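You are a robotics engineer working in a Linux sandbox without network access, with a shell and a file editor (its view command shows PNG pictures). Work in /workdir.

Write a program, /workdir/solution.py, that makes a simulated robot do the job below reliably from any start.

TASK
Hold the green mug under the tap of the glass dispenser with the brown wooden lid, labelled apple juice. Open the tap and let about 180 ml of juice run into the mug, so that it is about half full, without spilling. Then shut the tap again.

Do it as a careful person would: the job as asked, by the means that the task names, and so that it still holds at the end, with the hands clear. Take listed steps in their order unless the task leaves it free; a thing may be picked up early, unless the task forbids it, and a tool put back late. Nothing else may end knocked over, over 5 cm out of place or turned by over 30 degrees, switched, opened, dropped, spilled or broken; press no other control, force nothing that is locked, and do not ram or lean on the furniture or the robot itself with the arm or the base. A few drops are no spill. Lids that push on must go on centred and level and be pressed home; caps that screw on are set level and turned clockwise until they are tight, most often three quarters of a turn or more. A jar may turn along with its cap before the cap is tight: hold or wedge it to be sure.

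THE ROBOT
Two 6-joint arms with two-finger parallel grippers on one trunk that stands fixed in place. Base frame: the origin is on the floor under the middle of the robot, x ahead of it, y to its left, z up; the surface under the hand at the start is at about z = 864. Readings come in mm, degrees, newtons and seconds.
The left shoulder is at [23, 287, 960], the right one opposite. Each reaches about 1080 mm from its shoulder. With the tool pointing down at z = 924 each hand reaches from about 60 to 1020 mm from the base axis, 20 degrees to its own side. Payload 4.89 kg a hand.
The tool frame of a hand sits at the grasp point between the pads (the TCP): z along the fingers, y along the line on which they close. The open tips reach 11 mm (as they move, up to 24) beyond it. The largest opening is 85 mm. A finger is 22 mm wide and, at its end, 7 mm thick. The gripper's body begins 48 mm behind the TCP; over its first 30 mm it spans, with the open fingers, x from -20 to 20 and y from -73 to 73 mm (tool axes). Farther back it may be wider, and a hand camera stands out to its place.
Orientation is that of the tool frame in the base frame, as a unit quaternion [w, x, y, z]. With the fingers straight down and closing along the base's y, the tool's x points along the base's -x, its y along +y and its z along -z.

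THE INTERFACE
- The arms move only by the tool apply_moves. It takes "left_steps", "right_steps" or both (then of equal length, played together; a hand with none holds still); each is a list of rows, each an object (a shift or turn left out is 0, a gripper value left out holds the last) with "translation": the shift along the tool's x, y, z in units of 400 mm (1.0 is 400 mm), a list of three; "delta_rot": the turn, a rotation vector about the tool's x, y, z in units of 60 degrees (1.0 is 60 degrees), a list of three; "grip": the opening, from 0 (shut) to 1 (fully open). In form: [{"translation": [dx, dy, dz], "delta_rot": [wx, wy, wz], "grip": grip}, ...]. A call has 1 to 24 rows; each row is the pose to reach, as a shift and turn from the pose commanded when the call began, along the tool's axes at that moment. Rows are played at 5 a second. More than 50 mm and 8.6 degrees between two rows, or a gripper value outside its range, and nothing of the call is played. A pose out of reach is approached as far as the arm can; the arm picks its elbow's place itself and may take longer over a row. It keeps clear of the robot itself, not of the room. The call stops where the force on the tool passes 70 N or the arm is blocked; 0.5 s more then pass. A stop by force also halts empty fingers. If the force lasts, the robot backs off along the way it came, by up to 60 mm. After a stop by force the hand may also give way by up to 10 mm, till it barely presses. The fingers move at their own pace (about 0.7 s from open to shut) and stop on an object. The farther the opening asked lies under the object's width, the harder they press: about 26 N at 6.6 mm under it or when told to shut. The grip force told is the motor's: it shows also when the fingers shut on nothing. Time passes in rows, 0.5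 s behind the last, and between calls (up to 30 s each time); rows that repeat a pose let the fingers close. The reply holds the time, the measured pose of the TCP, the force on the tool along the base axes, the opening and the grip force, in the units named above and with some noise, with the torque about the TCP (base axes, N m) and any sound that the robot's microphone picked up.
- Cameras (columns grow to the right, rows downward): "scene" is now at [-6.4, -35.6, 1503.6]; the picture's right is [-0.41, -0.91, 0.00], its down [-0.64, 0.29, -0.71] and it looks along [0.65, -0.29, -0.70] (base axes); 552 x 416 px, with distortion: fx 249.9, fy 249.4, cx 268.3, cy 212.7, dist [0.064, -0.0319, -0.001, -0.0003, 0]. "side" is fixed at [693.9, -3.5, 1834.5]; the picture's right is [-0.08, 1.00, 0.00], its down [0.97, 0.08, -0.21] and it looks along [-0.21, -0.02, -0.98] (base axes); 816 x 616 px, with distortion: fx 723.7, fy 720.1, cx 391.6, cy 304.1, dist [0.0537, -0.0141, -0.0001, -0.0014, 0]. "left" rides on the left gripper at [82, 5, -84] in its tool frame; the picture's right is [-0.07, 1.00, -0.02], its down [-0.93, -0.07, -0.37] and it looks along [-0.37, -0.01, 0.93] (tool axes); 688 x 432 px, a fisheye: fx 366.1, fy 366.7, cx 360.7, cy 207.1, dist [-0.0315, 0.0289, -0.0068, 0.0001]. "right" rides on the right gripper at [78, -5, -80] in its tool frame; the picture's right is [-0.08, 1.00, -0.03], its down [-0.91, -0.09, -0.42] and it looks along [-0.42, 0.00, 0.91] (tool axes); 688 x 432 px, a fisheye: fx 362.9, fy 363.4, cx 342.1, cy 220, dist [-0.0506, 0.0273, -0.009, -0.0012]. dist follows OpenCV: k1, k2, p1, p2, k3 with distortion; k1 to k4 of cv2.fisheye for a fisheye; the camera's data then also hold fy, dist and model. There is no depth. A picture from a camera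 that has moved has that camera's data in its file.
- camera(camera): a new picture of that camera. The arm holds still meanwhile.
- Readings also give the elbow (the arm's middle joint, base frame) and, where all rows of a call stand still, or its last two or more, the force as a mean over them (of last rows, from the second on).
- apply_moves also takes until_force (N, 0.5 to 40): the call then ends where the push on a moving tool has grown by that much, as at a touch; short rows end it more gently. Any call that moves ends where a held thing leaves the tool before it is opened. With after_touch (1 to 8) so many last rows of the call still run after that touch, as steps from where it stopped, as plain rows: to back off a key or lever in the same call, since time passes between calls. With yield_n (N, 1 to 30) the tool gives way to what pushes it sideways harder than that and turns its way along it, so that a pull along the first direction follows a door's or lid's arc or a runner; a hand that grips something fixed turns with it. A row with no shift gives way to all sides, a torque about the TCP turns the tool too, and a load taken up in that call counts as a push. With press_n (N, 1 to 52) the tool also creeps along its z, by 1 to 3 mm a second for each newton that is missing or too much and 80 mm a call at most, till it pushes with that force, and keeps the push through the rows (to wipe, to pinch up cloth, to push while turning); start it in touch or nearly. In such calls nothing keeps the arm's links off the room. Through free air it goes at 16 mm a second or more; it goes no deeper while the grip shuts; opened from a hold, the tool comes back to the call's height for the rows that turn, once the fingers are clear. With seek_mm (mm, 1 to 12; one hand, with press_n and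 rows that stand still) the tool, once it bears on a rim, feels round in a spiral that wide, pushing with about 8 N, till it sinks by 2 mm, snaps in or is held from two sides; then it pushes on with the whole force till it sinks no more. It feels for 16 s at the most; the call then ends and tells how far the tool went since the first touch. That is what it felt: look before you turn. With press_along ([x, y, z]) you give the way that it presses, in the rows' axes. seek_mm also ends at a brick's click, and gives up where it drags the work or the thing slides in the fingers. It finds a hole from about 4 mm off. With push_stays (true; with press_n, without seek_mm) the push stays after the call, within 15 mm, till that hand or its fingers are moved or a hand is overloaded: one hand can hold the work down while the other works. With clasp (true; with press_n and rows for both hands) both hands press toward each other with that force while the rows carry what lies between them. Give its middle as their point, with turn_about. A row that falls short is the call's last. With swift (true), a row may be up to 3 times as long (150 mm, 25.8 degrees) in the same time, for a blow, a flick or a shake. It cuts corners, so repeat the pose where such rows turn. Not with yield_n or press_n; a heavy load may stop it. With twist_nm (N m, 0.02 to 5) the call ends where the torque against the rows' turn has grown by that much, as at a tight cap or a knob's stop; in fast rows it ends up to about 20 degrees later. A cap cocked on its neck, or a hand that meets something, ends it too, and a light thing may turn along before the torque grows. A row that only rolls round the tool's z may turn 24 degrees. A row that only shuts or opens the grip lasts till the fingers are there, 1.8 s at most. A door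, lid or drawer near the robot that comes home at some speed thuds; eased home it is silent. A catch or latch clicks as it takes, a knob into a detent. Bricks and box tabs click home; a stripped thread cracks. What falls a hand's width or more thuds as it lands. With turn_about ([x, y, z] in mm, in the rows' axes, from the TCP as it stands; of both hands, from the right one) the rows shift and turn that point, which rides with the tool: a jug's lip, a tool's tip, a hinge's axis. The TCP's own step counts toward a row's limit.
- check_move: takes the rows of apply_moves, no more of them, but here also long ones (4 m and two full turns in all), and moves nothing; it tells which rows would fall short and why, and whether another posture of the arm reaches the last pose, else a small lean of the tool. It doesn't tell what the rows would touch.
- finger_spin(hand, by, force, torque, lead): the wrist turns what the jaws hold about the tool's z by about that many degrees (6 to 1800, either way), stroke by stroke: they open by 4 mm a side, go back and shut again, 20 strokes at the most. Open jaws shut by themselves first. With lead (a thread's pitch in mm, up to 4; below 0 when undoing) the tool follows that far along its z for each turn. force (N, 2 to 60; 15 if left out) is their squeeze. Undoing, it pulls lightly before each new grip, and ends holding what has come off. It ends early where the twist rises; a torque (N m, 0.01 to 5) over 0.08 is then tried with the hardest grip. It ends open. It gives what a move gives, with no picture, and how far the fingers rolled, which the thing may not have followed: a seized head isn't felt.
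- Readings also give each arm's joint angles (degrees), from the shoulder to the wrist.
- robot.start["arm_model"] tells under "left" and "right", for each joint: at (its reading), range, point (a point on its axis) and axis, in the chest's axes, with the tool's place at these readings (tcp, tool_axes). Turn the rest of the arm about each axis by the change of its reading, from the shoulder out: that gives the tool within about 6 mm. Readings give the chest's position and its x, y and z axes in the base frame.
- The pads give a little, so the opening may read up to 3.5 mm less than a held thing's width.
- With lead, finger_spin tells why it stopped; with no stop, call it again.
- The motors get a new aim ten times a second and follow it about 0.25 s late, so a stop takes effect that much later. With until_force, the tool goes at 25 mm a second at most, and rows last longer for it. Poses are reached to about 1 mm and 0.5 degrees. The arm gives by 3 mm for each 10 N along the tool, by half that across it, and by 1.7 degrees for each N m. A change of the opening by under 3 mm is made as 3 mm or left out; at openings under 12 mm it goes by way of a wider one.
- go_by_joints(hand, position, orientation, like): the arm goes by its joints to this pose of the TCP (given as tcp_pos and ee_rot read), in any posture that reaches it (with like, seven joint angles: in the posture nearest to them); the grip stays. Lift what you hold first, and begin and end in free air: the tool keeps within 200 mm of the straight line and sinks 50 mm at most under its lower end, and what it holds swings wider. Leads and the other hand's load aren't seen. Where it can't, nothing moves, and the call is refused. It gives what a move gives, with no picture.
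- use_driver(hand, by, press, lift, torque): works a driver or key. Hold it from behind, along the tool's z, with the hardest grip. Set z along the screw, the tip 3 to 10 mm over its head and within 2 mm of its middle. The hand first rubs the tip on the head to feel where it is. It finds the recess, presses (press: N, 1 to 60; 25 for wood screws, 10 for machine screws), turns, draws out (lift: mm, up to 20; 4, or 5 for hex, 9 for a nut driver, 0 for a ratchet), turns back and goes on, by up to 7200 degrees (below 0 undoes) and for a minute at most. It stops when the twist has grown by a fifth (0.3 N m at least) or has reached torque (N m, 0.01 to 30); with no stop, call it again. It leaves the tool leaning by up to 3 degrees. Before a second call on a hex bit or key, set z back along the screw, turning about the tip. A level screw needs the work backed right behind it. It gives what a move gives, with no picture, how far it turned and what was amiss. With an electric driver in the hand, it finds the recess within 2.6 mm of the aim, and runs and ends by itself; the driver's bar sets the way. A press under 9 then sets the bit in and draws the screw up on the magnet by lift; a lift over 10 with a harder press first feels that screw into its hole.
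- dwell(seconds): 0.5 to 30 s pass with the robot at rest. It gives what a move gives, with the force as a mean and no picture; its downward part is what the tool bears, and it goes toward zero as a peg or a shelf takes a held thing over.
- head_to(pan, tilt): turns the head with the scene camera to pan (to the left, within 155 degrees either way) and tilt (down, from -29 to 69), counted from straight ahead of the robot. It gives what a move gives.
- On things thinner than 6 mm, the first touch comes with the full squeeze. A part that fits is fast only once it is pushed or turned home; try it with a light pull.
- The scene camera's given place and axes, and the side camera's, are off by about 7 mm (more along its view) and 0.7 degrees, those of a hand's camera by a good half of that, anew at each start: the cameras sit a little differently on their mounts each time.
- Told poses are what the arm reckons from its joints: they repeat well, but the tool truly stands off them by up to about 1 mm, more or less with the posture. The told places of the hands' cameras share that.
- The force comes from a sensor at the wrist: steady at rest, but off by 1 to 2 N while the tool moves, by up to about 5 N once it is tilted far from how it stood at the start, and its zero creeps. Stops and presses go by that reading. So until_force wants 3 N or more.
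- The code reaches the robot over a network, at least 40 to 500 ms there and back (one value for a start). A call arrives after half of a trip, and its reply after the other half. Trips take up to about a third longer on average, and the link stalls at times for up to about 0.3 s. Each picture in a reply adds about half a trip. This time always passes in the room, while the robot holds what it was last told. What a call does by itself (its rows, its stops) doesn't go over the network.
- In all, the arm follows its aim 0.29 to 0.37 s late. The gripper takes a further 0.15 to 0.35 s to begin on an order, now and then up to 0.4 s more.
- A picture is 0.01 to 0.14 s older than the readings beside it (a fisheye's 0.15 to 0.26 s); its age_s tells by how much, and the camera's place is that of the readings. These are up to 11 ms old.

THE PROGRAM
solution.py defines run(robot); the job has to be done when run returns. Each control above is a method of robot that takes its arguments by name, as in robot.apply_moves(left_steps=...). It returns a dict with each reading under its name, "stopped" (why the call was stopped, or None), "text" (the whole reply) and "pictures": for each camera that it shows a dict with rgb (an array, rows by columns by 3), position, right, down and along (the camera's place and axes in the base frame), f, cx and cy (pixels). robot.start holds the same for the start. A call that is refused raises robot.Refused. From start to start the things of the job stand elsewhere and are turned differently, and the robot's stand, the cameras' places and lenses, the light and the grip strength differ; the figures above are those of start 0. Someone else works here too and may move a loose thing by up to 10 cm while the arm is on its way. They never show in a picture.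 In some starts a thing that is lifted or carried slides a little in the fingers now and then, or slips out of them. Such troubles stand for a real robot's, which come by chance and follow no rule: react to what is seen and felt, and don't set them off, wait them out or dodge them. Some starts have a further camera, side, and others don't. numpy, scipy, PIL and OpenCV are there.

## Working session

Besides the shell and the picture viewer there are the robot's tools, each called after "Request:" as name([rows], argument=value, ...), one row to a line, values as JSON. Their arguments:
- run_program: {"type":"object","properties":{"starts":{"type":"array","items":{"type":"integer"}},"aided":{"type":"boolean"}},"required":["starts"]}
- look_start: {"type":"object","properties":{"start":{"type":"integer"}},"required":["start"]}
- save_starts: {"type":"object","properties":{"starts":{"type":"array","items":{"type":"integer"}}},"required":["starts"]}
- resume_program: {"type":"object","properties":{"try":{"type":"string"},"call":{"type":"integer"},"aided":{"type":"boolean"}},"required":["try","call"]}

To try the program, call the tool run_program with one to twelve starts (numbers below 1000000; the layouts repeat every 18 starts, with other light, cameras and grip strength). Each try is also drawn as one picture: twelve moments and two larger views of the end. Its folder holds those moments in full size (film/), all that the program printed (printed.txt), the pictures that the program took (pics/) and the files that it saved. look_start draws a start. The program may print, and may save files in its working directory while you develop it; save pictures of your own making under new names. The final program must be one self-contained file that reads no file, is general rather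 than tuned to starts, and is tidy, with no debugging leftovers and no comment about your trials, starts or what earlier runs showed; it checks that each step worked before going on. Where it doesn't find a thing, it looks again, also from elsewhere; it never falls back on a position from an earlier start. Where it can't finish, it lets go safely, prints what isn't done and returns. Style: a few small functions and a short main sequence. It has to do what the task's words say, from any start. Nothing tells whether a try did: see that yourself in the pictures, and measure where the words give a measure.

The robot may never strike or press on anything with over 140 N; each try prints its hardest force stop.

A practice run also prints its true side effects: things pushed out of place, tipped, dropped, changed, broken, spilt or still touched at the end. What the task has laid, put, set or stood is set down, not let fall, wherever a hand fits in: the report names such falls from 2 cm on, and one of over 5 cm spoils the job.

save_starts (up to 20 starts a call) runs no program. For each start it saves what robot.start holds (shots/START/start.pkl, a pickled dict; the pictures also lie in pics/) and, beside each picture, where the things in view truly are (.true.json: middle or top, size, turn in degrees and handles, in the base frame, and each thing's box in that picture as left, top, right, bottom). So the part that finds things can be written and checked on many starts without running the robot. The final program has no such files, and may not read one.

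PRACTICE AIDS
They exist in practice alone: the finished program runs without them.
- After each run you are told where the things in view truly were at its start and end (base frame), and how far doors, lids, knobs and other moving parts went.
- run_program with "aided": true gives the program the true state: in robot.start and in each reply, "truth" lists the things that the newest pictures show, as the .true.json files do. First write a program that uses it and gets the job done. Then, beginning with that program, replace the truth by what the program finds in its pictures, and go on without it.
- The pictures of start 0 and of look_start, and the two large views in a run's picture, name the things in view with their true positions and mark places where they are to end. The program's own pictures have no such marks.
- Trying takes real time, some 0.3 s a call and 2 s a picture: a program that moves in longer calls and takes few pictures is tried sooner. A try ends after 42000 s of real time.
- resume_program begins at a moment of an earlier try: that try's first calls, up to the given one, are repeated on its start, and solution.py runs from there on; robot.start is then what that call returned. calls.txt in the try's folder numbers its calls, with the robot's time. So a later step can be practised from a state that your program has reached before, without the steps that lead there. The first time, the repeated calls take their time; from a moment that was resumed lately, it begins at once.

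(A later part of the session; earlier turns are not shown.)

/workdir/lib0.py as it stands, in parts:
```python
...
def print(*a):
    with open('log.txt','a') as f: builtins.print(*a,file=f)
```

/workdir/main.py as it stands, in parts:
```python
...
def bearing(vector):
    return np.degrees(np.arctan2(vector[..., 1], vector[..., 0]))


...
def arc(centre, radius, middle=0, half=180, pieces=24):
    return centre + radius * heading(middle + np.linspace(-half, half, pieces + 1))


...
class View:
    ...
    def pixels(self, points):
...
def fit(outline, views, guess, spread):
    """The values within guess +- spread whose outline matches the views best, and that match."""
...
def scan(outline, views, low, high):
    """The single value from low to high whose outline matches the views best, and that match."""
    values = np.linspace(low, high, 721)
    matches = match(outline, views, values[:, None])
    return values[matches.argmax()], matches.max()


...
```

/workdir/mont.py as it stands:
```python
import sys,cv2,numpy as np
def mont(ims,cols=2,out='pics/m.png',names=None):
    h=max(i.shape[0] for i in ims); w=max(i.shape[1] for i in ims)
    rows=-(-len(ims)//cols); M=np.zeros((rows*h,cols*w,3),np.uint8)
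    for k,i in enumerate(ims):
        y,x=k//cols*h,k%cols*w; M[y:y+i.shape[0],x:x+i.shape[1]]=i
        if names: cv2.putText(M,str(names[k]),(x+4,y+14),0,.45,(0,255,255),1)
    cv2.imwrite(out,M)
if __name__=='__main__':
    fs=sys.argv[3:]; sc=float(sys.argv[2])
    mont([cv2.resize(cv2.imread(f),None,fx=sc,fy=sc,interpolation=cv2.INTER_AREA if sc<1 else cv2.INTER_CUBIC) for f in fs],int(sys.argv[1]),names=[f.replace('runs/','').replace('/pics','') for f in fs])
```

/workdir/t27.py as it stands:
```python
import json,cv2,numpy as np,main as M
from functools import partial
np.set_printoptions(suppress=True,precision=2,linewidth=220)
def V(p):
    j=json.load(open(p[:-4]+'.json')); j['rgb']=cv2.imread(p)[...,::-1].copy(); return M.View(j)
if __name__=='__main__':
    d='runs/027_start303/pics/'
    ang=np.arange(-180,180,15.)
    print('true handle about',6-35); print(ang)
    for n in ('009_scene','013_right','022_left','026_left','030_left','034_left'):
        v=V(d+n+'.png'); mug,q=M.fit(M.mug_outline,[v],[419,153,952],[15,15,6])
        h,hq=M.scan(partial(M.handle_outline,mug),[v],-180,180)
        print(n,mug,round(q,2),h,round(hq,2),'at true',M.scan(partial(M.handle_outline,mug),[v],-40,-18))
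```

Request:
run_program(starts=[606,607,608,609,610,611,612,613,614,615,616,617])

```text
start 606: the program ran to its end; ended at 125 s after 70 calls; force stops 0; side effects: none; picture: runs/040_start606/film.png
truly, at the start (base frame, mm): mug middle [437.0, -208.0, 911.0], turned 145.0 degrees; juice dispenser lid middle [675.0, -253.0, 1237.0], turned -120.0 degrees; granola dispenser crank middle [625.0, -605.0, 1059.0], turned to 0.0 degrees (shut 0.0, open 360.0); juice dispenser middle [652.0, -240.0, 1045.0], turned -120.0 degrees; water filter tap middle [600.0, 138.0, 1072.0], turned to 0.0 degrees (shut 0.0, open 60.0); juice dispenser tap middle [584.0, -201.0, 1072.0], turned to 0.0 degrees (shut 0.0, open 60.0); maple syrup pump middle [785.0, -378.0, 1042.0], slid to -0.0 (shut 0.0, open 13.0); filter upper tank middle [703.0, 99.0, 1196.0], turned -111.0 degrees; juice glass middle [402.0, 15.0, 915.0], turned -172.0 degrees; mini apricot jam middle [428.0, -481.0, 891.0], turned -108.0 degrees; mini cherry jam middle [430.0, -409.0, 891.0], turned -74.0 degrees; mini honey middle [427.0, -550.0, 891.0], turned -104.0 degrees; mini apricot jam middle [378.0, -479.0, 891.0], turned -90.0 degrees; mini cherry jam middle [379.0, -407.0, 891.0], turned -74.0 degrees; juice glass middle [385.0, -84.0, 915.0], turned -174.0 degrees; water jug middle [440.0, 228.0, 950.0], turned -145.0 degrees
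truly, at the end (base frame, mm): mug middle [563.0, -184.0, 911.0], turned 65.0 degrees; juice dispenser lid middle [672.0, -253.0, 1237.0], turned -119.0 degrees; juice dispenser tap middle [583.0, -201.0, 1072.0], turned to 0.0 degrees (shut 0.0, open 60.0); water filter tap middle [600.0, 138.0, 1072.0], turned to 0.0 degrees (shut 0.0, open 60.0); juice dispenser middle [651.0, -240.0, 1045.0], turned -120.0 degrees; water jug middle [440.0, 228.0, 950.0], turned -145.0 degrees; filter upper tank middle [703.0, 99.0, 1196.0], turned -111.0 degrees; granola dispenser lid middle [700.0, -611.0, 1367.0], turned -95.0 degrees; mini cherry jam middle [379.0, -407.0, 891.0], turned -74.0 degrees; mini cherry jam middle [430.0, -409.0, 891.0], turned -74.0 degrees; coffee mill lid middle [817.0, 313.0, 1227.0], turned -95.0 degrees
truly, parts that move: granola dispenser crank turns from 0 (shut) to 360 (open) degrees: 0 at the start, 0 to 0 on the way, 0 at the end; water filter tap turns from 0 (shut) to 60 (open) degrees: 0 at the start, 0 to 0 on the way, 0 at the end; juice dispenser tap turns from 0 (shut) to 60 (open) degrees: 0 at the start, 0 to 24.8 on the way, 0 at the end; maple syrup pump slides from 0 (shut) to 13 (open) mm: -0 at the start, -0 to -0 on the way, -0 at the end; buffet top drawer slides from 0 (shut) to 380 (open) mm: -0 at the start, -0 to -0 on the way, -0 at the end
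Done: about 168 ml are in the mug, the tap is shut.

start 607: the program ran to its end; ended at 136 s after 66 calls; force stops 0; side effects: none; picture: runs/040_start607/film.png
truly, at the start (base frame, mm): mug middle [454.0, 94.0, 898.0], turned 130.0 degrees; filter upper tank middle [671.0, 345.0, 1183.0], turned -131.0 degrees; water filter tap middle [587.0, 417.0, 1059.0], turned to 0.0 degrees (shut 0.0, open 60.0); granola dispenser crank middle [702.0, -310.0, 1046.0], turned to 0.0 degrees (shut 0.0, open 360.0); water filter middle [650.0, 363.0, 991.0], turned -131.0 degrees; juice dispenser tap middle [610.0, 43.0, 1059.0], turned to 0.0 degrees (shut 0.0, open 60.0); juice dispenser lid middle [715.0, 43.0, 1224.0], turned -90.0 degrees; mini apricot jam middle [504.0, -272.0, 877.0], turned -64.0 degrees; mini apricot jam middle [467.0, -305.0, 877.0], turned -47.0 degrees; mini honey middle [551.0, -323.0, 877.0], turned -60.0 degrees; mini honey middle [512.0, -357.0, 877.0], turned -22.0 degrees; juice glass middle [380.0, 312.0, 902.0], turned -134.0 degrees; mini cherry jam middle [456.0, -218.0, 877.0], turned -30.0 degrees; mini cherry jam middle [418.0, -252.0, 877.0], turned -30.0 degrees; juice glass middle [388.0, 204.0, 902.0], turned -133.0 degrees; jam tray middle [517.0, -306.0, 862.0], turned -48.0 degrees
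truly, at the end (base frame, mm): mug middle [581.0, 46.0, 898.0], turned 99.0 degrees; filter upper tank middle [671.0, 345.0, 1183.0], turned -131.0 degrees; water filter tap middle [587.0, 417.0, 1059.0], turned to 0.0 degrees (shut 0.0, open 60.0); granola dispenser lid middle [777.0, -305.0, 1354.0], turned -86.0 degrees; water filter middle [650.0, 363.0, 991.0], turned -131.0 degrees; granola dispenser crank middle [702.0, -310.0, 1046.0], turned to 0.0 degrees (shut 0.0, open 360.0); juice glass middle [380.0, 312.0, 902.0], turned -134.0 degrees; water jug middle [396.0, 486.0, 937.0], turned -136.0 degrees; juice glass middle [388.0, 204.0, 902.0], turned -133.0 degrees; juice dispenser tap middle [610.0, 42.0, 1059.0], turned to 0.0 degrees (shut 0.0, open 60.0); juice dispenser lid middle [714.0, 43.0, 1224.0], turned -87.0 degrees; mini cherry jam middle [418.0, -252.0, 877.0], turned -30.0 degrees
truly, parts that move: water filter tap turns from 0 (shut) to 60 (open) degrees: 0 at the start, 0 to 0 on the way, 0 at the end; granola dispenser crank turns from 0 (shut) to 360 (open) degrees: 0 at the start, 0 to 0 on the way, 0 at the end; juice dispenser tap turns from 0 (shut) to 60 (open) degrees: 0 at the start, 0 to 26.1 on the way, 0 at the end; corn flakes dispenser crank turns from 0 (shut) to 360 (open) degrees: 0 at the start, 0 to 0 on the way, 0 at the end; maple syrup pump slides from 0 (shut) to 13 (open) mm: -0 at the start, -0 to -0 on the way, -0 at the end; buffet top drawer slides from 0 (shut) to 380 (open) mm: 0 at the start, 0 to 0 on the way, 0 at the end
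Done: about 187 ml are in the mug, the tap is shut.

start 608: the program ran to its end; ended at 129 s after 71 calls; force stops 0; side effects: none; picture: runs/040_start608/film.png
truly, at the start (base frame, mm): mug middle [449.0, 20.0, 911.0], turned -52.0 degrees; juice dispenser tap middle [614.0, -32.0, 1073.0], turned to 0.0 degrees (shut 0.0, open 60.0); water filter tap middle [633.0, 322.0, 1073.0], turned to 0.0 degrees (shut 0.0, open 60.0); juice dispenser lid middle [686.0, 44.0, 1237.0], turned -43.0 degrees; granola dispenser crank middle [658.0, -338.0, 1059.0], turned to 0.0 degrees (shut 0.0, open 360.0); mini cherry jam middle [501.0, -240.0, 892.0], turned -106.0 degrees; juice dispenser middle [667.0, 25.0, 1045.0], turned -43.0 degrees; mini apricot jam middle [461.0, -300.0, 892.0], turned -123.0 degrees; mini cherry jam middle [543.0, -268.0, 892.0], turned -106.0 degrees; filter upper tank middle [743.0, 327.0, 1196.0], turned -87.0 degrees; mini apricot jam middle [502.0, -328.0, 892.0], turned -141.0 degrees; juice glass middle [412.0, 238.0, 915.0], turned -157.0 degrees; maple syrup pump middle [775.0, -106.0, 1042.0], slid to -0.0 (shut 0.0, open 13.0); mini honey middle [421.0, -356.0, 892.0], turned -99.0 degrees; juice glass middle [396.0, 329.0, 915.0], turned -133.0 degrees; jam tray middle [472.0, -349.0, 875.0], turned -124.0 degrees
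truly, at the end (base frame, mm): mug middle [578.0, -57.0, 911.0], turned -112.0 degrees; water filter tap middle [633.0, 322.0, 1073.0], turned to 0.0 degrees (shut 0.0, open 60.0); granola dispenser lid middle [734.0, -340.0, 1367.0], turned -92.0 degrees; granola dispenser crank middle [658.0, -338.0, 1059.0], turned to 0.0 degrees (shut 0.0, open 360.0); filter upper tank middle [743.0, 327.0, 1196.0], turned -87.0 degrees; juice glass middle [396.0, 329.0, 915.0], turned -133.0 degrees; juice glass middle [412.0, 238.0, 915.0], turned -157.0 degrees; juice dispenser lid middle [687.0, 45.0, 1237.0], turned -43.0 degrees; mini honey middle [421.0, -356.0, 892.0], turned -99.0 degrees; mini apricot jam middle [461.0, -300.0, 892.0], turned -123.0 degrees; mini plum jam middle [383.0, -416.0, 892.0], turned -123.0 degrees; mini honey middle [464.0, -386.0, 892.0], turned -137.0 degrees; corn flakes dispenser lid middle [726.0, -590.0, 1367.0], turned -92.0 degrees; mini apricot jam middle [502.0, -328.0, 892.0], turned -141.0 degrees; juice dispenser tap middle [615.0, -32.0, 1073.0], turned to -0.0 degrees (shut 0.0, open 60.0); mini plum jam middle [426.0, -445.0, 892.0], turned -110.0 degrees
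truly, parts that move: juice dispenser tap turns from 0 (shut) to 60 (open) degrees: 0 at the start, 0 to 26 on the way, -0 at the end; water filter tap turns from 0 (shut) to 60 (open) degrees: 0 at the start, 0 to 0 on the way, 0 at the end; granola dispenser crank turns from 0 (shut) to 360 (open) degrees: 0 at the start, 0 to 0 on the way, 0 at the end; maple syrup pump slides from 0 (shut) to 13 (open) mm: -0 at the start, -0 to -0 on the way, -0 at the end; buffet top drawer slides from 0 (shut) to 380 (open) mm: 29.7 at the start, 29.7 to 29.7 on the way, 29.7 at the end
Done: about 197 ml are in the mug, the tap is shut.

start 609: the program ran to its end; ended at 146 s after 76 calls; force stops 0; side effects: none; picture: runs/040_start609/film.png
truly, at the start (base frame, mm): mug middle [432.0, 150.0, 907.0], turned 6.0 degrees; juice dispenser lid middle [650.0, 304.0, 1233.0], turned -28.0 degrees; juice dispenser tap middle [601.0, 211.0, 1069.0], turned to 0.0 degrees (shut 0.0, open 60.0); juice dispenser middle [638.0, 280.0, 1041.0], turned -28.0 degrees; water filter tap middle [510.0, 570.0, 1069.0], turned to 0.0 degrees (shut 0.0, open 60.0); granola dispenser crank middle [658.0, -76.0, 1055.0], turned to 0.0 degrees (shut 0.0, open 360.0); filter upper tank middle [617.0, 595.0, 1192.0], turned -77.0 degrees; mini apricot jam middle [390.0, -63.0, 887.0], turned -67.0 degrees; mini apricot jam middle [437.0, -45.0, 887.0], turned -85.0 degrees; mini cherry jam middle [363.0, 4.0, 887.0], turned -51.0 degrees; mini honey middle [414.0, -127.0, 887.0], turned -43.0 degrees; mini cherry jam middle [410.0, 22.0, 887.0], turned -50.0 degrees; mini honey middle [463.0, -109.0, 887.0], turned -81.0 degrees; jam tray middle [437.0, -82.0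, 871.0], turned -68.0 degrees; mini plum jam middle [443.0, -192.0, 887.0], turned -67.0 degrees; mini plum jam middle [491.0, -173.0, 887.0], turned -55.0 degrees
truly, at the end (base frame, mm): mug middle [573.0, 173.0, 907.0], turned -86.0 degrees; juice dispenser lid middle [650.0, 301.0, 1233.0], turned -26.0 degrees; juice dispenser tap middle [600.0, 210.0, 1069.0], turned to 0.0 degrees (shut 0.0, open 60.0); corn flakes dispenser lid middle [748.0, -321.0, 1363.0], turned -87.0 degrees; juice dispenser middle [637.0, 279.0, 1041.0], turned -28.0 degrees; water filter tap middle [510.0, 570.0, 1069.0], turned to 0.0 degrees (shut 0.0, open 60.0); filter upper tank middle [617.0, 595.0, 1192.0], turned -77.0 degrees; corn flakes dispenser crank middle [673.0, -326.0, 1055.0], turned to 0.0 degrees (shut 0.0, open 360.0); juice glass middle [403.0, 369.0, 911.0], turned 150.0 degrees; granola dispenser lid middle [734.0, -72.0, 1363.0], turned -87.0 degrees; juice glass middle [398.0, 480.0, 911.0], turned -168.0 degrees; cereal bowl middle [452.0, -389.0, 892.0], turned -177.0 degrees
truly, parts that move: juice dispenser tap turns from 0 (shut) to 60 (open) degrees: 0 at the start, 0 to 25.8 on the way, 0 at the end; water filter tap turns from 0 (shut) to 60 (open) degrees: 0 at the start, 0 to 0 on the way, 0 at the end; granola dispenser crank turns from 0 (shut) to 360 (open) degrees: 0 at the start, 0 to 0 on the way, 0 at the end; corn flakes dispenser crank turns from 0 (shut) to 360 (open) degrees: 0 at the start, 0 to 0 on the way, 0 at the end; maple syrup pump slides from 0 (shut) to 13 (open) mm: -0 at the start, -0 to -0 on the way, -0 at the end
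Done: about 182 ml are in the mug, the tap is shut.

start 610: the program ran to its end; ended at 202 s after 100 calls; force stops 0; side effects: none; picture: runs/040_start610/film.png
truly, at the start (base frame, mm): mug middle [908.0, -24.0, 899.0], turned -141.0 degrees; water jug middle [586.0, 363.0, 938.0], turned -99.0 degrees; juice glass middle [689.0, 146.0, 903.0], turned -168.0 degrees
truly, at the end (base frame, mm): mug middle [983.0, 169.0, 899.0], turned -90.0 degrees; water jug middle [586.0, 363.0, 938.0], turned -99.0 degrees
truly, parts that move: water filter tap turns from 0 (shut) to 60 (open) degrees: 0 at the start, 0 to 0 on the way, 0 at the end; juice dispenser tap turns from 0 (shut) to 60 (open) degrees: 0 at the start, 0 to 25.7 on the way, 0 at the end; maple syrup pump slides from 0 (shut) to 13 (open) mm: -0 at the start, -0 to -0 on the way, -0 at the end; buffet top drawer slides from 0 (shut) to 380 (open) mm: 0 at the start, 0 to 0 on the way, 0 at the end
Done: about 173 ml are in the mug, the tap is shut.

start 611: the program ran to its end; ended at 129 s after 77 calls; force stops 0; side effects: none; picture: runs/040_start611/film.png
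truly, at the start (base frame, mm): mug middle [359.0, -46.0, 900.0], turned 117.0 degrees; juice dispenser tap middle [598.0, 5.0, 1062.0], turned to 0.0 degrees (shut 0.0, open 60.0); filter upper tank middle [671.0, 252.0, 1185.0], turned -119.0 degrees; water filter tap middle [575.0, 305.0, 1062.0], turned to 0.0 degrees (shut 0.0, open 60.0); juice dispenser lid middle [699.0, -23.0, 1226.0], turned -105.0 degrees; granola dispenser crank middle [698.0, -356.0, 1048.0], turned to 0.0 degrees (shut 0.0, open 360.0); mini cherry jam middle [421.0, -268.0, 880.0], turned -43.0 degrees; mini cherry jam middle [466.0, -243.0, 880.0], turned -43.0 degrees; juice glass middle [501.0, 108.0, 904.0], turned -133.0 degrees; water filter middle [647.0, 265.0, 994.0], turned -119.0 degrees; mini apricot jam middle [457.0, -330.0, 880.0], turned -60.0 degrees; juice glass middle [495.0, 208.0, 904.0], turned 143.0 degrees; mini apricot jam middle [501.0, -306.0, 880.0], turned -77.0 degrees; juice dispenser middle [674.0, -16.0, 1034.0], turned -105.0 degrees; mini honey middle [489.0, -391.0, 880.0], turned -35.0 degrees; mini honey middle [535.0, -366.0, 880.0], turned -73.0 degrees
truly, at the end (base frame, mm): mug middle [580.0, 11.0, 900.0], turned 46.0 degrees; water filter tap middle [575.0, 305.0, 1062.0], turned to 0.0 degrees (shut 0.0, open 60.0); filter upper tank middle [671.0, 252.0, 1185.0], turned -119.0 degrees; granola dispenser lid middle [774.0, -353.0, 1356.0], turned -87.0 degrees; water filter middle [647.0, 265.0, 994.0], turned -119.0 degrees; water jug middle [408.0, 446.0, 940.0], turned -137.0 degrees; granola dispenser crank middle [698.0, -356.0, 1048.0], turned to 0.0 degrees (shut 0.0, open 360.0); mini cherry jam middle [421.0, -268.0, 880.0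], turned -43.0 degrees; mini apricot jam middle [457.0, -330.0, 880.0], turned -60.0 degrees; juice dispenser lid middle [700.0, -23.0, 1226.0], turned -105.0 degrees
truly, parts that move: juice dispenser tap turns from 0 (shut) to 60 (open) degrees: 0 at the start, 0 to 25.1 on the way, 0 at the end; water filter tap turns from 0 (shut) to 60 (open) degrees: 0 at the start, 0 to 0 on the way, 0 at the end; granola dispenser crank turns from 0 (shut) to 360 (open) degrees: 0 at the start, 0 to 0 on the way, 0 at the end; maple syrup pump slides from 0 (shut) to 13 (open) mm: -0 at the start, -0 to -0 on the way, -0 at the end; buffet top drawer slides from 0 (shut) to 380 (open) mm: 0 at the start, 0 to 0 on the way, 0 at the end
Done: about 174 ml are in the mug, the tap is shut.

start 612: the program ran to its end; ended at 164 s after 91 calls; force stops 0; side effects: none; picture: runs/040_start612/film.png
truly, at the start (base frame, mm): mug middle [612.0, -56.0, 910.0], turned -85.0 degrees; juice dispenser tap middle [756.0, -58.0, 1072.0], turned to 0.0 degrees (shut 0.0, open 60.0); juice glass middle [545.0, 73.0, 914.0], turned -129.0 degrees; water filter tap middle [706.0, 268.0, 1072.0], turned to 0.0 degrees (shut 0.0, open 60.0); juice dispenser lid middle [842.0, -118.0, 1236.0], turned -125.0 degrees; juice glass middle [544.0, 180.0, 914.0], turned -150.0 degrees
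truly, at the end (base frame, mm): mug middle [720.0, -61.0, 910.0], turned -131.0 degrees; water filter tap middle [706.0, 268.0, 1072.0], turned to 0.0 degrees (shut 0.0, open 60.0); water jug middle [566.0, 357.0, 950.0], turned -138.0 degrees
truly, parts that move: juice dispenser tap turns from 0 (shut) to 60 (open) degrees: 0 at the start, 0 to 21.4 on the way, 0 at the end; water filter tap turns from 0 (shut) to 60 (open) degrees: 0 at the start, 0 to 0 on the way, 0 at the end; maple syrup pump slides from 0 (shut) to 13 (open) mm: -0 at the start, -0 to -0 on the way, -0 at the end; granola dispenser crank turns from 0 (shut) to 360 (open) degrees: 0 at the start, 0 to 0 on the way, 0 at the end; buffet top drawer slides from 0 (shut) to 380 (open) mm: 0 at the start, 0 to 0 on the way, 0 at the end
Done: about 182 ml are in the mug, the tap is shut.

start 613: the program ran to its end; ended at 123 s after 70 calls; force stops 0; side effects: none; picture: runs/040_start613/film.png
truly, at the start (base frame, mm): mug middle [546.0, -29.0, 897.0], turned 12.0 degrees; granola dispenser crank middle [691.0, -414.0, 1045.0], turned to 0.0 degrees (shut 0.0, open 360.0); juice dispenser tap middle [640.0, -49.0, 1059.0], turned to 0.0 degrees (shut 0.0, open 60.0); mini cherry jam middle [498.0, -280.0, 877.0], turned -65.0 degrees; mini cherry jam middle [448.0, -286.0, 877.0], turned -66.0 degrees; juice dispenser lid middle [745.0, -61.0, 1223.0], turned -97.0 degrees; mini apricot jam middle [506.0, -352.0, 877.0], turned -100.0 degrees; mini apricot jam middle [457.0, -357.0, 877.0], turned -82.0 degrees; juice dispenser middle [718.0, -58.0, 1031.0], turned -97.0 degrees; mini honey middle [515.0, -421.0, 877.0], turned -96.0 degrees; filter upper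 tank middle [700.0, 198.0, 1182.0], turned -148.0 degrees; mini honey middle [463.0, -426.0, 877.0], turned -58.0 degrees; jam tray middle [498.0, -387.0, 861.0], turned -83.0 degrees; maple syrup pump middle [823.0, -231.0, 1028.0], slid to -0.0 (shut 0.0, open 13.0); water filter tap middle [641.0, 291.0, 1059.0], turned to 0.0 degrees (shut 0.0, open 60.0); mini plum jam middle [525.0, -490.0, 877.0], turned -70.0 degrees
truly, at the end (base frame, mm): mug middle [622.0, -50.0, 897.0], turned 44.0 degrees; water filter tap middle [641.0, 291.0, 1059.0], turned to 0.0 degrees (shut 0.0, open 60.0); filter upper tank middle [700.0, 198.0, 1182.0], turned -148.0 degrees; granola dispenser lid middle [766.0, -420.0, 1353.0], turned -94.0 degrees; granola dispenser crank middle [691.0, -414.0, 1045.0], turned to 0.0 degrees (shut 0.0, open 360.0); water jug middle [503.0, 418.0, 937.0], turned -144.0 degrees; juice glass middle [461.0, 250.0, 901.0], turned 178.0 degrees; mini cherry jam middle [448.0, -286.0, 877.0], turned -66.0 degrees
truly, parts that move: granola dispenser crank turns from 0 (shut) to 360 (open) degrees: 0 at the start, 0 to 0 on the way, 0 at the end; juice dispenser tap turns from 0 (shut) to 60 (open) degrees: 0 at the start, 0 to 24.9 on the way, -0 at the end; maple syrup pump slides from 0 (shut) to 13 (open) mm: -0 at the start, -0 to -0 on the way, -0 at the end; water filter tap turns from 0 (shut) to 60 (open) degrees: 0 at the start, 0 to 0 on the way, 0 at the end; buffet top drawer slides from 0 (shut) to 380 (open) mm: 0 at the start, 0 to 0 on the way, 0 at the end
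Done: about 169 ml are in the mug, the tap is shut.

start 614: the program ran to its end; ended at 153 s after 75 calls; force stops 0; side effects: none; picture: runs/040_start614/film.png
truly, at the start (base frame, mm): mug middle [475.0, -92.0, 898.0], turned -21.0 degrees; water filter tap middle [536.0, 234.0, 1059.0], turned to 0.0 degrees (shut 0.0, open 60.0); filter upper tank middle [645.0, 240.0, 1183.0], turned -87.0 degrees; juice dispenser tap middle [579.0, -46.0, 1059.0], turned to 0.0 degrees (shut 0.0, open 60.0); juice dispenser lid middle [684.0, -42.0, 1224.0], turned -88.0 degrees; water filter middle [618.0, 238.0, 992.0], turned -87.0 degrees; juice dispenser middle [657.0, -43.0, 1032.0], turned -88.0 degrees; juice glass middle [377.0, 185.0, 902.0], turned -140.0 degrees; granola dispenser crank middle [667.0, -392.0, 1046.0], turned to 0.0 degrees (shut 0.0, open 360.0); granola dispenser lid middle [742.0, -392.0, 1354.0], turned -90.0 degrees; juice glass middle [379.0, 291.0, 902.0], turned -124.0 degrees; mini cherry jam middle [428.0, -219.0, 877.0], turned -86.0 degrees; mini cherry jam middle [478.0, -231.0, 877.0], turned -86.0 degrees; mini apricot jam middle [412.0, -289.0, 877.0], turned -103.0 degrees; mini apricot jam middle [460.0, -301.0, 877.0], turned -120.0 degrees; maple syrup pump middle [771.0, -194.0, 1029.0], slid to -0.0 (shut 0.0, open 13.0)
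truly, at the end (base frame, mm): mug middle [557.0, -52.0, 898.0], turned 47.0 degrees; water filter tap middle [536.0, 234.0, 1059.0], turned to 0.0 degrees (shut 0.0, open 60.0); filter upper tank middle [645.0, 240.0, 1183.0], turned -87.0 degrees; granola dispenser lid middle [742.0, -392.0, 1354.0], turned -90.0 degrees; water filter middle [618.0, 238.0, 992.0], turned -87.0 degrees; granola dispenser crank middle [667.0, -392.0, 1046.0], turned to 0.0 degrees (shut 0.0, open 360.0); water jug middle [407.0, 420.0, 937.0], turned -140.0 degrees; juice dispenser lid middle [682.0, -44.0, 1224.0], turned -87.0 degrees; juice glass middle [379.0, 291.0, 902.0], turned -124.0 degrees; juice dispenser tap middle [579.0, -46.0, 1059.0], turned to 0.0 degrees (shut 0.0, open 60.0); mini honey middle [394.0, -355.0, 877.0], turned -78.0 degrees; mini apricot jam middle [412.0, -289.0, 877.0], turned -103.0 degrees; juice glass middle [377.0, 185.0, 902.0], turned -140.0 degrees; mini honey middle [444.0, -369.0, 877.0], turned -116.0 degrees; mini apricot jam middle [460.0, -301.0, 877.0], turned -120.0 degrees
truly, parts that move: water filter tap turns from 0 (shut) to 60 (open) degrees: 0 at the start, 0 to 0 on the way, 0 at the end; juice dispenser tap turns from 0 (shut) to 60 (open) degrees: 0 at the start, 0 to 25.6 on the way, 0 at the end; granola dispenser crank turns from 0 (shut) to 360 (open) degrees: 0 at the start, 0 to 0 on the way, 0 at the end; maple syrup pump slides from 0 (shut) to 13 (open) mm: -0 at the start, -0 to -0 on the way, -0 at the end; buffet top drawer slides from 0 (shut) to 380 (open) mm: 0 at the start, 0 to 0 on the way, 0 at the end
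Done: about 190 ml are in the mug, the tap is shut.

start 615: the program ran to its end; ended at 155 s after 89 calls; force stops 0; side effects: none; picture: runs/040_start615/film.png
truly, at the start (base frame, mm): mug middle [661.0, 62.0, 898.0], turned -135.0 degrees; juice glass middle [669.0, 263.0, 902.0], turned -160.0 degrees; water filter tap middle [862.0, 345.0, 1059.0], turned to 0.0 degrees (shut 0.0, open 60.0); juice glass middle [653.0, 168.0, 902.0], turned -144.0 degrees
truly, at the end (base frame, mm): mug middle [841.0, 186.0, 898.0], turned 161.0 degrees
truly, parts that move: water filter tap turns from 0 (shut) to 60 (open) degrees: 0 at the start, 0 to 0 on the way, 0 at the end; juice dispenser tap turns from 0 (shut) to 60 (open) degrees: 0 at the start, 0 to 22.7 on the way, 0 at the end; maple syrup pump slides from 0 (shut) to 13 (open) mm: -0 at the start, -0 to -0 on the way, -0 at the end; granola dispenser crank turns from 0 (shut) to 360 (open) degrees: 0 at the start, 0 to 0 on the way, 0 at the end; buffet top drawer slides from 0 (shut) to 380 (open) mm: 0 at the start, 0 to 0 on the way, 0 at the end
Done: about 185 ml are in the mug, the tap is shut.

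start 616: the program ran to its end; ended at 133 s after 70 calls; force stops 0; side effects: none; picture: runs/040_start616/film.png
truly, at the start (base frame, mm): mug middle [619.0, -255.0, 898.0], turned 13.0 degrees
truly, at the end (base frame, mm): mug middle [839.0, -203.0, 898.0], turned 46.0 degrees
truly, parts that move: water filter tap turns from 0 (shut) to 60 (open) degrees: 0 at the start, 0 to 0 on the way, 0 at the end; juice dispenser tap turns from 0 (shut) to 60 (open) degrees: 0 at the start, 0 to 24.7 on the way, -0 at the end; maple syrup pump slides from 0 (shut) to 13 (open) mm: -0 at the start, -0 to -0 on the way, -0 at the end; granola dispenser crank turns from 0 (shut) to 360 (open) degrees: 0 at the start, 0 to 0 on the way, 0 at the end; buffet top drawer slides from 0 (shut) to 380 (open) mm: 75 at the start, 75 to 75 on the way, 75 at the end
Done: about 175 ml are in the mug, the tap is shut.

start 617: the program ran to its end; ended at 148 s after 85 calls; force stops 0; side effects: none; picture: runs/040_start617/film.png
truly, at the start (base frame, mm): mug middle [386.0, -12.0, 912.0], turned 18.0 degrees; juice dispenser lid middle [613.0, -27.0, 1238.0], turned -132.0 degrees; juice dispenser middle [593.0, -9.0, 1045.0], turned -132.0 degrees; juice dispenser tap middle [535.0, 43.0, 1073.0], turned to 0.0 degrees (shut 0.0, open 60.0); maple syrup pump middle [650.0, -180.0, 1043.0], slid to -0.0 (shut 0.0, open 13.0); granola dispenser crank middle [560.0, -362.0, 1060.0], turned to 0.0 degrees (shut 0.0, open 360.0); filter upper tank middle [562.0, 306.0, 1197.0], turned -141.0 degrees; granola dispenser lid middle [636.0, -366.0, 1368.0], turned -93.0 degrees; mini cherry jam middle [425.0, -225.0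, 892.0], turned -115.0 degrees; mini cherry jam middle [463.0, -260.0, 892.0], turned -115.0 degrees; water filter tap middle [493.0, 392.0, 1073.0], turned to 0.0 degrees (shut 0.0, open 60.0); mini apricot jam middle [377.0, -279.0, 892.0], turned -132.0 degrees; water filter middle [545.0, 327.0, 1005.0], turned -141.0 degrees; mini apricot jam middle [413.0, -313.0, 892.0], turned -150.0 degrees; maple syrup crock middle [667.0, -179.0, 937.0], turned -86.0 degrees; mini honey middle [329.0, -328.0, 892.0], turned -108.0 degrees
truly, at the end (base frame, mm): mug middle [522.0, 56.0, 912.0], turned 43.0 degrees; filter upper tank middle [562.0, 306.0, 1197.0], turned -141.0 degrees; granola dispenser lid middle [636.0, -366.0, 1368.0], turned -93.0 degrees; water filter tap middle [493.0, 392.0, 1073.0], turned to 0.0 degrees (shut 0.0, open 60.0); granola dispenser crank middle [560.0, -362.0, 1060.0], turned to 0.0 degrees (shut 0.0, open 360.0); water filter middle [545.0, 327.0, 1005.0], turned -141.0 degrees; corn flakes dispenser lid middle [622.0, -615.0, 1368.0], turned -93.0 degrees; juice dispenser lid middle [612.0, -27.0, 1238.0], turned -132.0 degrees; juice dispenser tap middle [534.0, 43.0, 1073.0], turned to 0.0 degrees (shut 0.0, open 60.0); water jug middle [353.0, 466.0, 951.0], turned -143.0 degrees; maple syrup pump middle [650.0, -180.0, 1043.0], slid to -0.0 (shut 0.0, open 13.0); juice glass middle [383.0, 222.0, 916.0], turned -154.0 degrees; corn flakes dispenser crank middle [547.0, -611.0, 1060.0], turned to 0.0 degrees (shut 0.0, open 360.0); mini apricot jam middle [413.0, -313.0, 892.0], turned -150.0 degrees; mini apricot jam middle [377.0, -279.0, 892.0], turned -132.0 degrees; mini honey middle [367.0, -364.0, 892.0], turned -145.0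 degrees
truly, parts that move: juice dispenser tap turns from 0 (shut) to 60 (open) degrees: 0 at the start, 0 to 24.6 on the way, 0 at the end; maple syrup pump slides from 0 (shut) to 13 (open) mm: -0 at the start, -0 to -0 on the way, -0 at the end; granola dispenser crank turns from 0 (shut) to 360 (open) degrees: 0 at the start, 0 to 0 on the way, 0 at the end; water filter tap turns from 0 (shut) to 60 (open) degrees: 0 at the start, 0 to 0 on the way, 0 at the end; corn flakes dispenser crank turns from 0 (shut) to 360 (open) degrees: 0 at the start, 0 to 0 on the way, 0 at the end; buffet top drawer slides from 0 (shut) to 380 (open) mm: 0 at the start, 0 to 0 on the way, 0 at the end
Done: about 179 ml are in the mug, the tap is shut.
```

```bash
cd /workdir && cat > t56.py <<'E'
from t27 import *
import glob,sys
from mont import mont
ends={606:(563,-184,911,65),607:(581,46,898,99),608:(578,-57,911,-112),609:(573,173,907,-86),610:(983,169,899,-90),611:(580,11,900,46),612:(720,-61,910,-131),613:(622,-50,897,44),614:(557,-52,898,47),615:(841,186,898,161),616:(839,-203,898,46),617:(522,56,912,43)}
ims=[];names=[];sc=[]
for s,(x,y,z,yaw) in ends.items():
    d=f'runs/040_start{s}/pics/'
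    f=sorted(glob.glob(d+'*_left.png')+glob.glob(d+'*_right.png'))[-1]; v=V(f)
    g=np.array([x,y,z+45+10.])-M.Rotation.from_euler('z',yaw,degrees=True).apply([13,-4,0])
    mug,q=M.fit(M.rim_outline,[v],g,[20,20,10])
    depth,qj=M.scan(partial(M.juice_outline,mug),[v],12,68)
    print(s,f[-13:],mug-g,round(q,2),'depth',round(depth,1),round(qj,2),'ml',round((83.5-depth)*4.3))
    c=v.pixels(mug-15*M.UP); K=2.2; A=np.array([[K,0,170-K*c[0]],[0,K,170-K*c[1]]])
    im=cv2.warpAffine(cv2.imread(f),A,(340,340),flags=cv2.INTER_CUBIC); im=(255*(im/255.)**.75).astype(np.uint8)
    for p in v.pixels(M.arc(mug-41.5*M.UP,37.3,M.bearing(mug-v.eye),50,6)): cv2.circle(im,tuple((A@[*p,1]).round().astype(int)),2,(255,0,0),-1)
    ims.append(im[::-1,::-1]); names.append(s)
    f=sorted(glob.glob(d+'*_scene.png'))[-1]; v=V(f); c=v.pixels(g); K=2.2; A=np.array([[K,0,170-K*c[0]],[0,K,170-K*c[1]]])
    sc.append(cv2.warpAffine(cv2.imread(f),A,(340,340),flags=cv2.INTER_CUBIC))
mont(ims,4,names=names); mont(sc,4,out='pics/m2.png',names=names)
E
python3 t56.py; for s in 606 607 608 609 610 611 612 613 614 615 616 617; do echo $s $(ls runs/040_start$s/pics/*.png | sed 's/.*_\(.\).*png/\1/' | tr -d '\n') $(awk '{printf "%s",substr($4,1,1)}' runs/040_start$s/calls.txt); done
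```

```text
606 /076_left.png [ 6.93 -0.43 -9.68] 0.54 depth 47.8 0.83 ml 154
607 /074_left.png [ 4.98  3.6  -9.94] 0.44 depth 44.2 0.44 ml 169
608 078_right.png [ 8.32  7.72 -9.96] 0.52 depth 40.5 0.5 ml 185
609 082_right.png [6.39 1.03 0.59] 0.5 depth 41.4 0.57 ml 181
610 /112_left.png [-4.18 -0.03  9.88] 0.79 depth 42.7 0.91 ml 175
611 /084_left.png [ 4.86  3.36 -9.58] 0.51 depth 45.4 0.6 ml 164
612 /102_left.png [ 9.85 -3.02 -9.98] 0.55 depth 43.6 0.69 ml 172
613 /076_left.png [ 6.51  0.11 -2.97] 0.5 depth 44.9 0.58 ml 166
614 /086_left.png [ 6.73  0.74 -9.57] 0.47 depth 41.2 0.49 ml 182
615 /098_left.png [ 9.43  1.4  -3.17] 0.48 depth 41.1 0.57 ml 182
616 /076_left.png [0.15 2.34 1.94] 0.63 depth 42.9 0.91 ml 175
617 /095_left.png [ 0.49 -2.92 -9.9 ] 0.55 depth 42.6 0.88 ml 176
606 lrsslrsllrrlls adcadchcadcadcaadcadcaaaaaaaadcdaaaaddddddddddddddddddaaaaadcdaaaaaahc
607 lrsslrsllrrlls adcadchcadcadcaadcadcaaaaaaaadcdaaaaddddddddddddddaaaaadcdaaaaaahc
608 lrsslrsllrlrrs adcadchcadcadcaadcaadcaaaaaaaadcdaaaaddddddddddddddddddaaaaadcdaaaaaahc
609 lrsslrsrrllllrrs adcadchcadcadcaadcadcadcadcaaaaaaaadcdaaaaddddddddddddddddddaaaaadcdaaaaaahc
610 lrsslrslllrrrrrlls adcadchcadcadcadcaadcaaaaaaaaaaaadcadcaaaaaaaaaadcadcaaaaaaaadcdaaaadddddddddddddddaaaaadcdaaaaaaahc
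611 lrsslrsllrrrrlls adcadchcadcadcaadcadcadcadcaaaaaaaadcdaaaadddddddddddddddddddaaaaadcdaaaaaahc
612 lrsslrsllrrrrlllls adcadchcadcadcaadcadcadcadcaaaaaaaadcdaaaadddddddddddddddddaaaaadcddcdaaaadaaaaadcdaaaaaahc
613 lrsslrsllrrlls adcadchcadcadcaadcadcaaaaaaaadcdaaaaddddddddddddddddddaaaaadcdaaaaaahc
614 lrsslrsrrlrrrlls adcadchcadcadcaadcaadcadcadcaaaaaaaadcdaaaaddddddddddddddddaaaaadcdaaaaaahc
615 lrsslrsllrrlllls adcadchcadcadcaadcadcaaaaaaaadcdaaaadddddddddddddddddddaaaaadcddcdaaaaddaaaaadcdaaaaaaahc
616 lrsslrsllrrlls adcadchcadcadcaadcadcaaaaaaaadcdaaaaddddddddddddddddddaaaaadcdaaaaaahc
617 lrsslrsllrrrrlls adcadchcadcadcaadcadcaaaaaaaaaadcadcaaaaaaaadcdaaaaddddddddddddddddddaaaaadcdaaaaaahc
```

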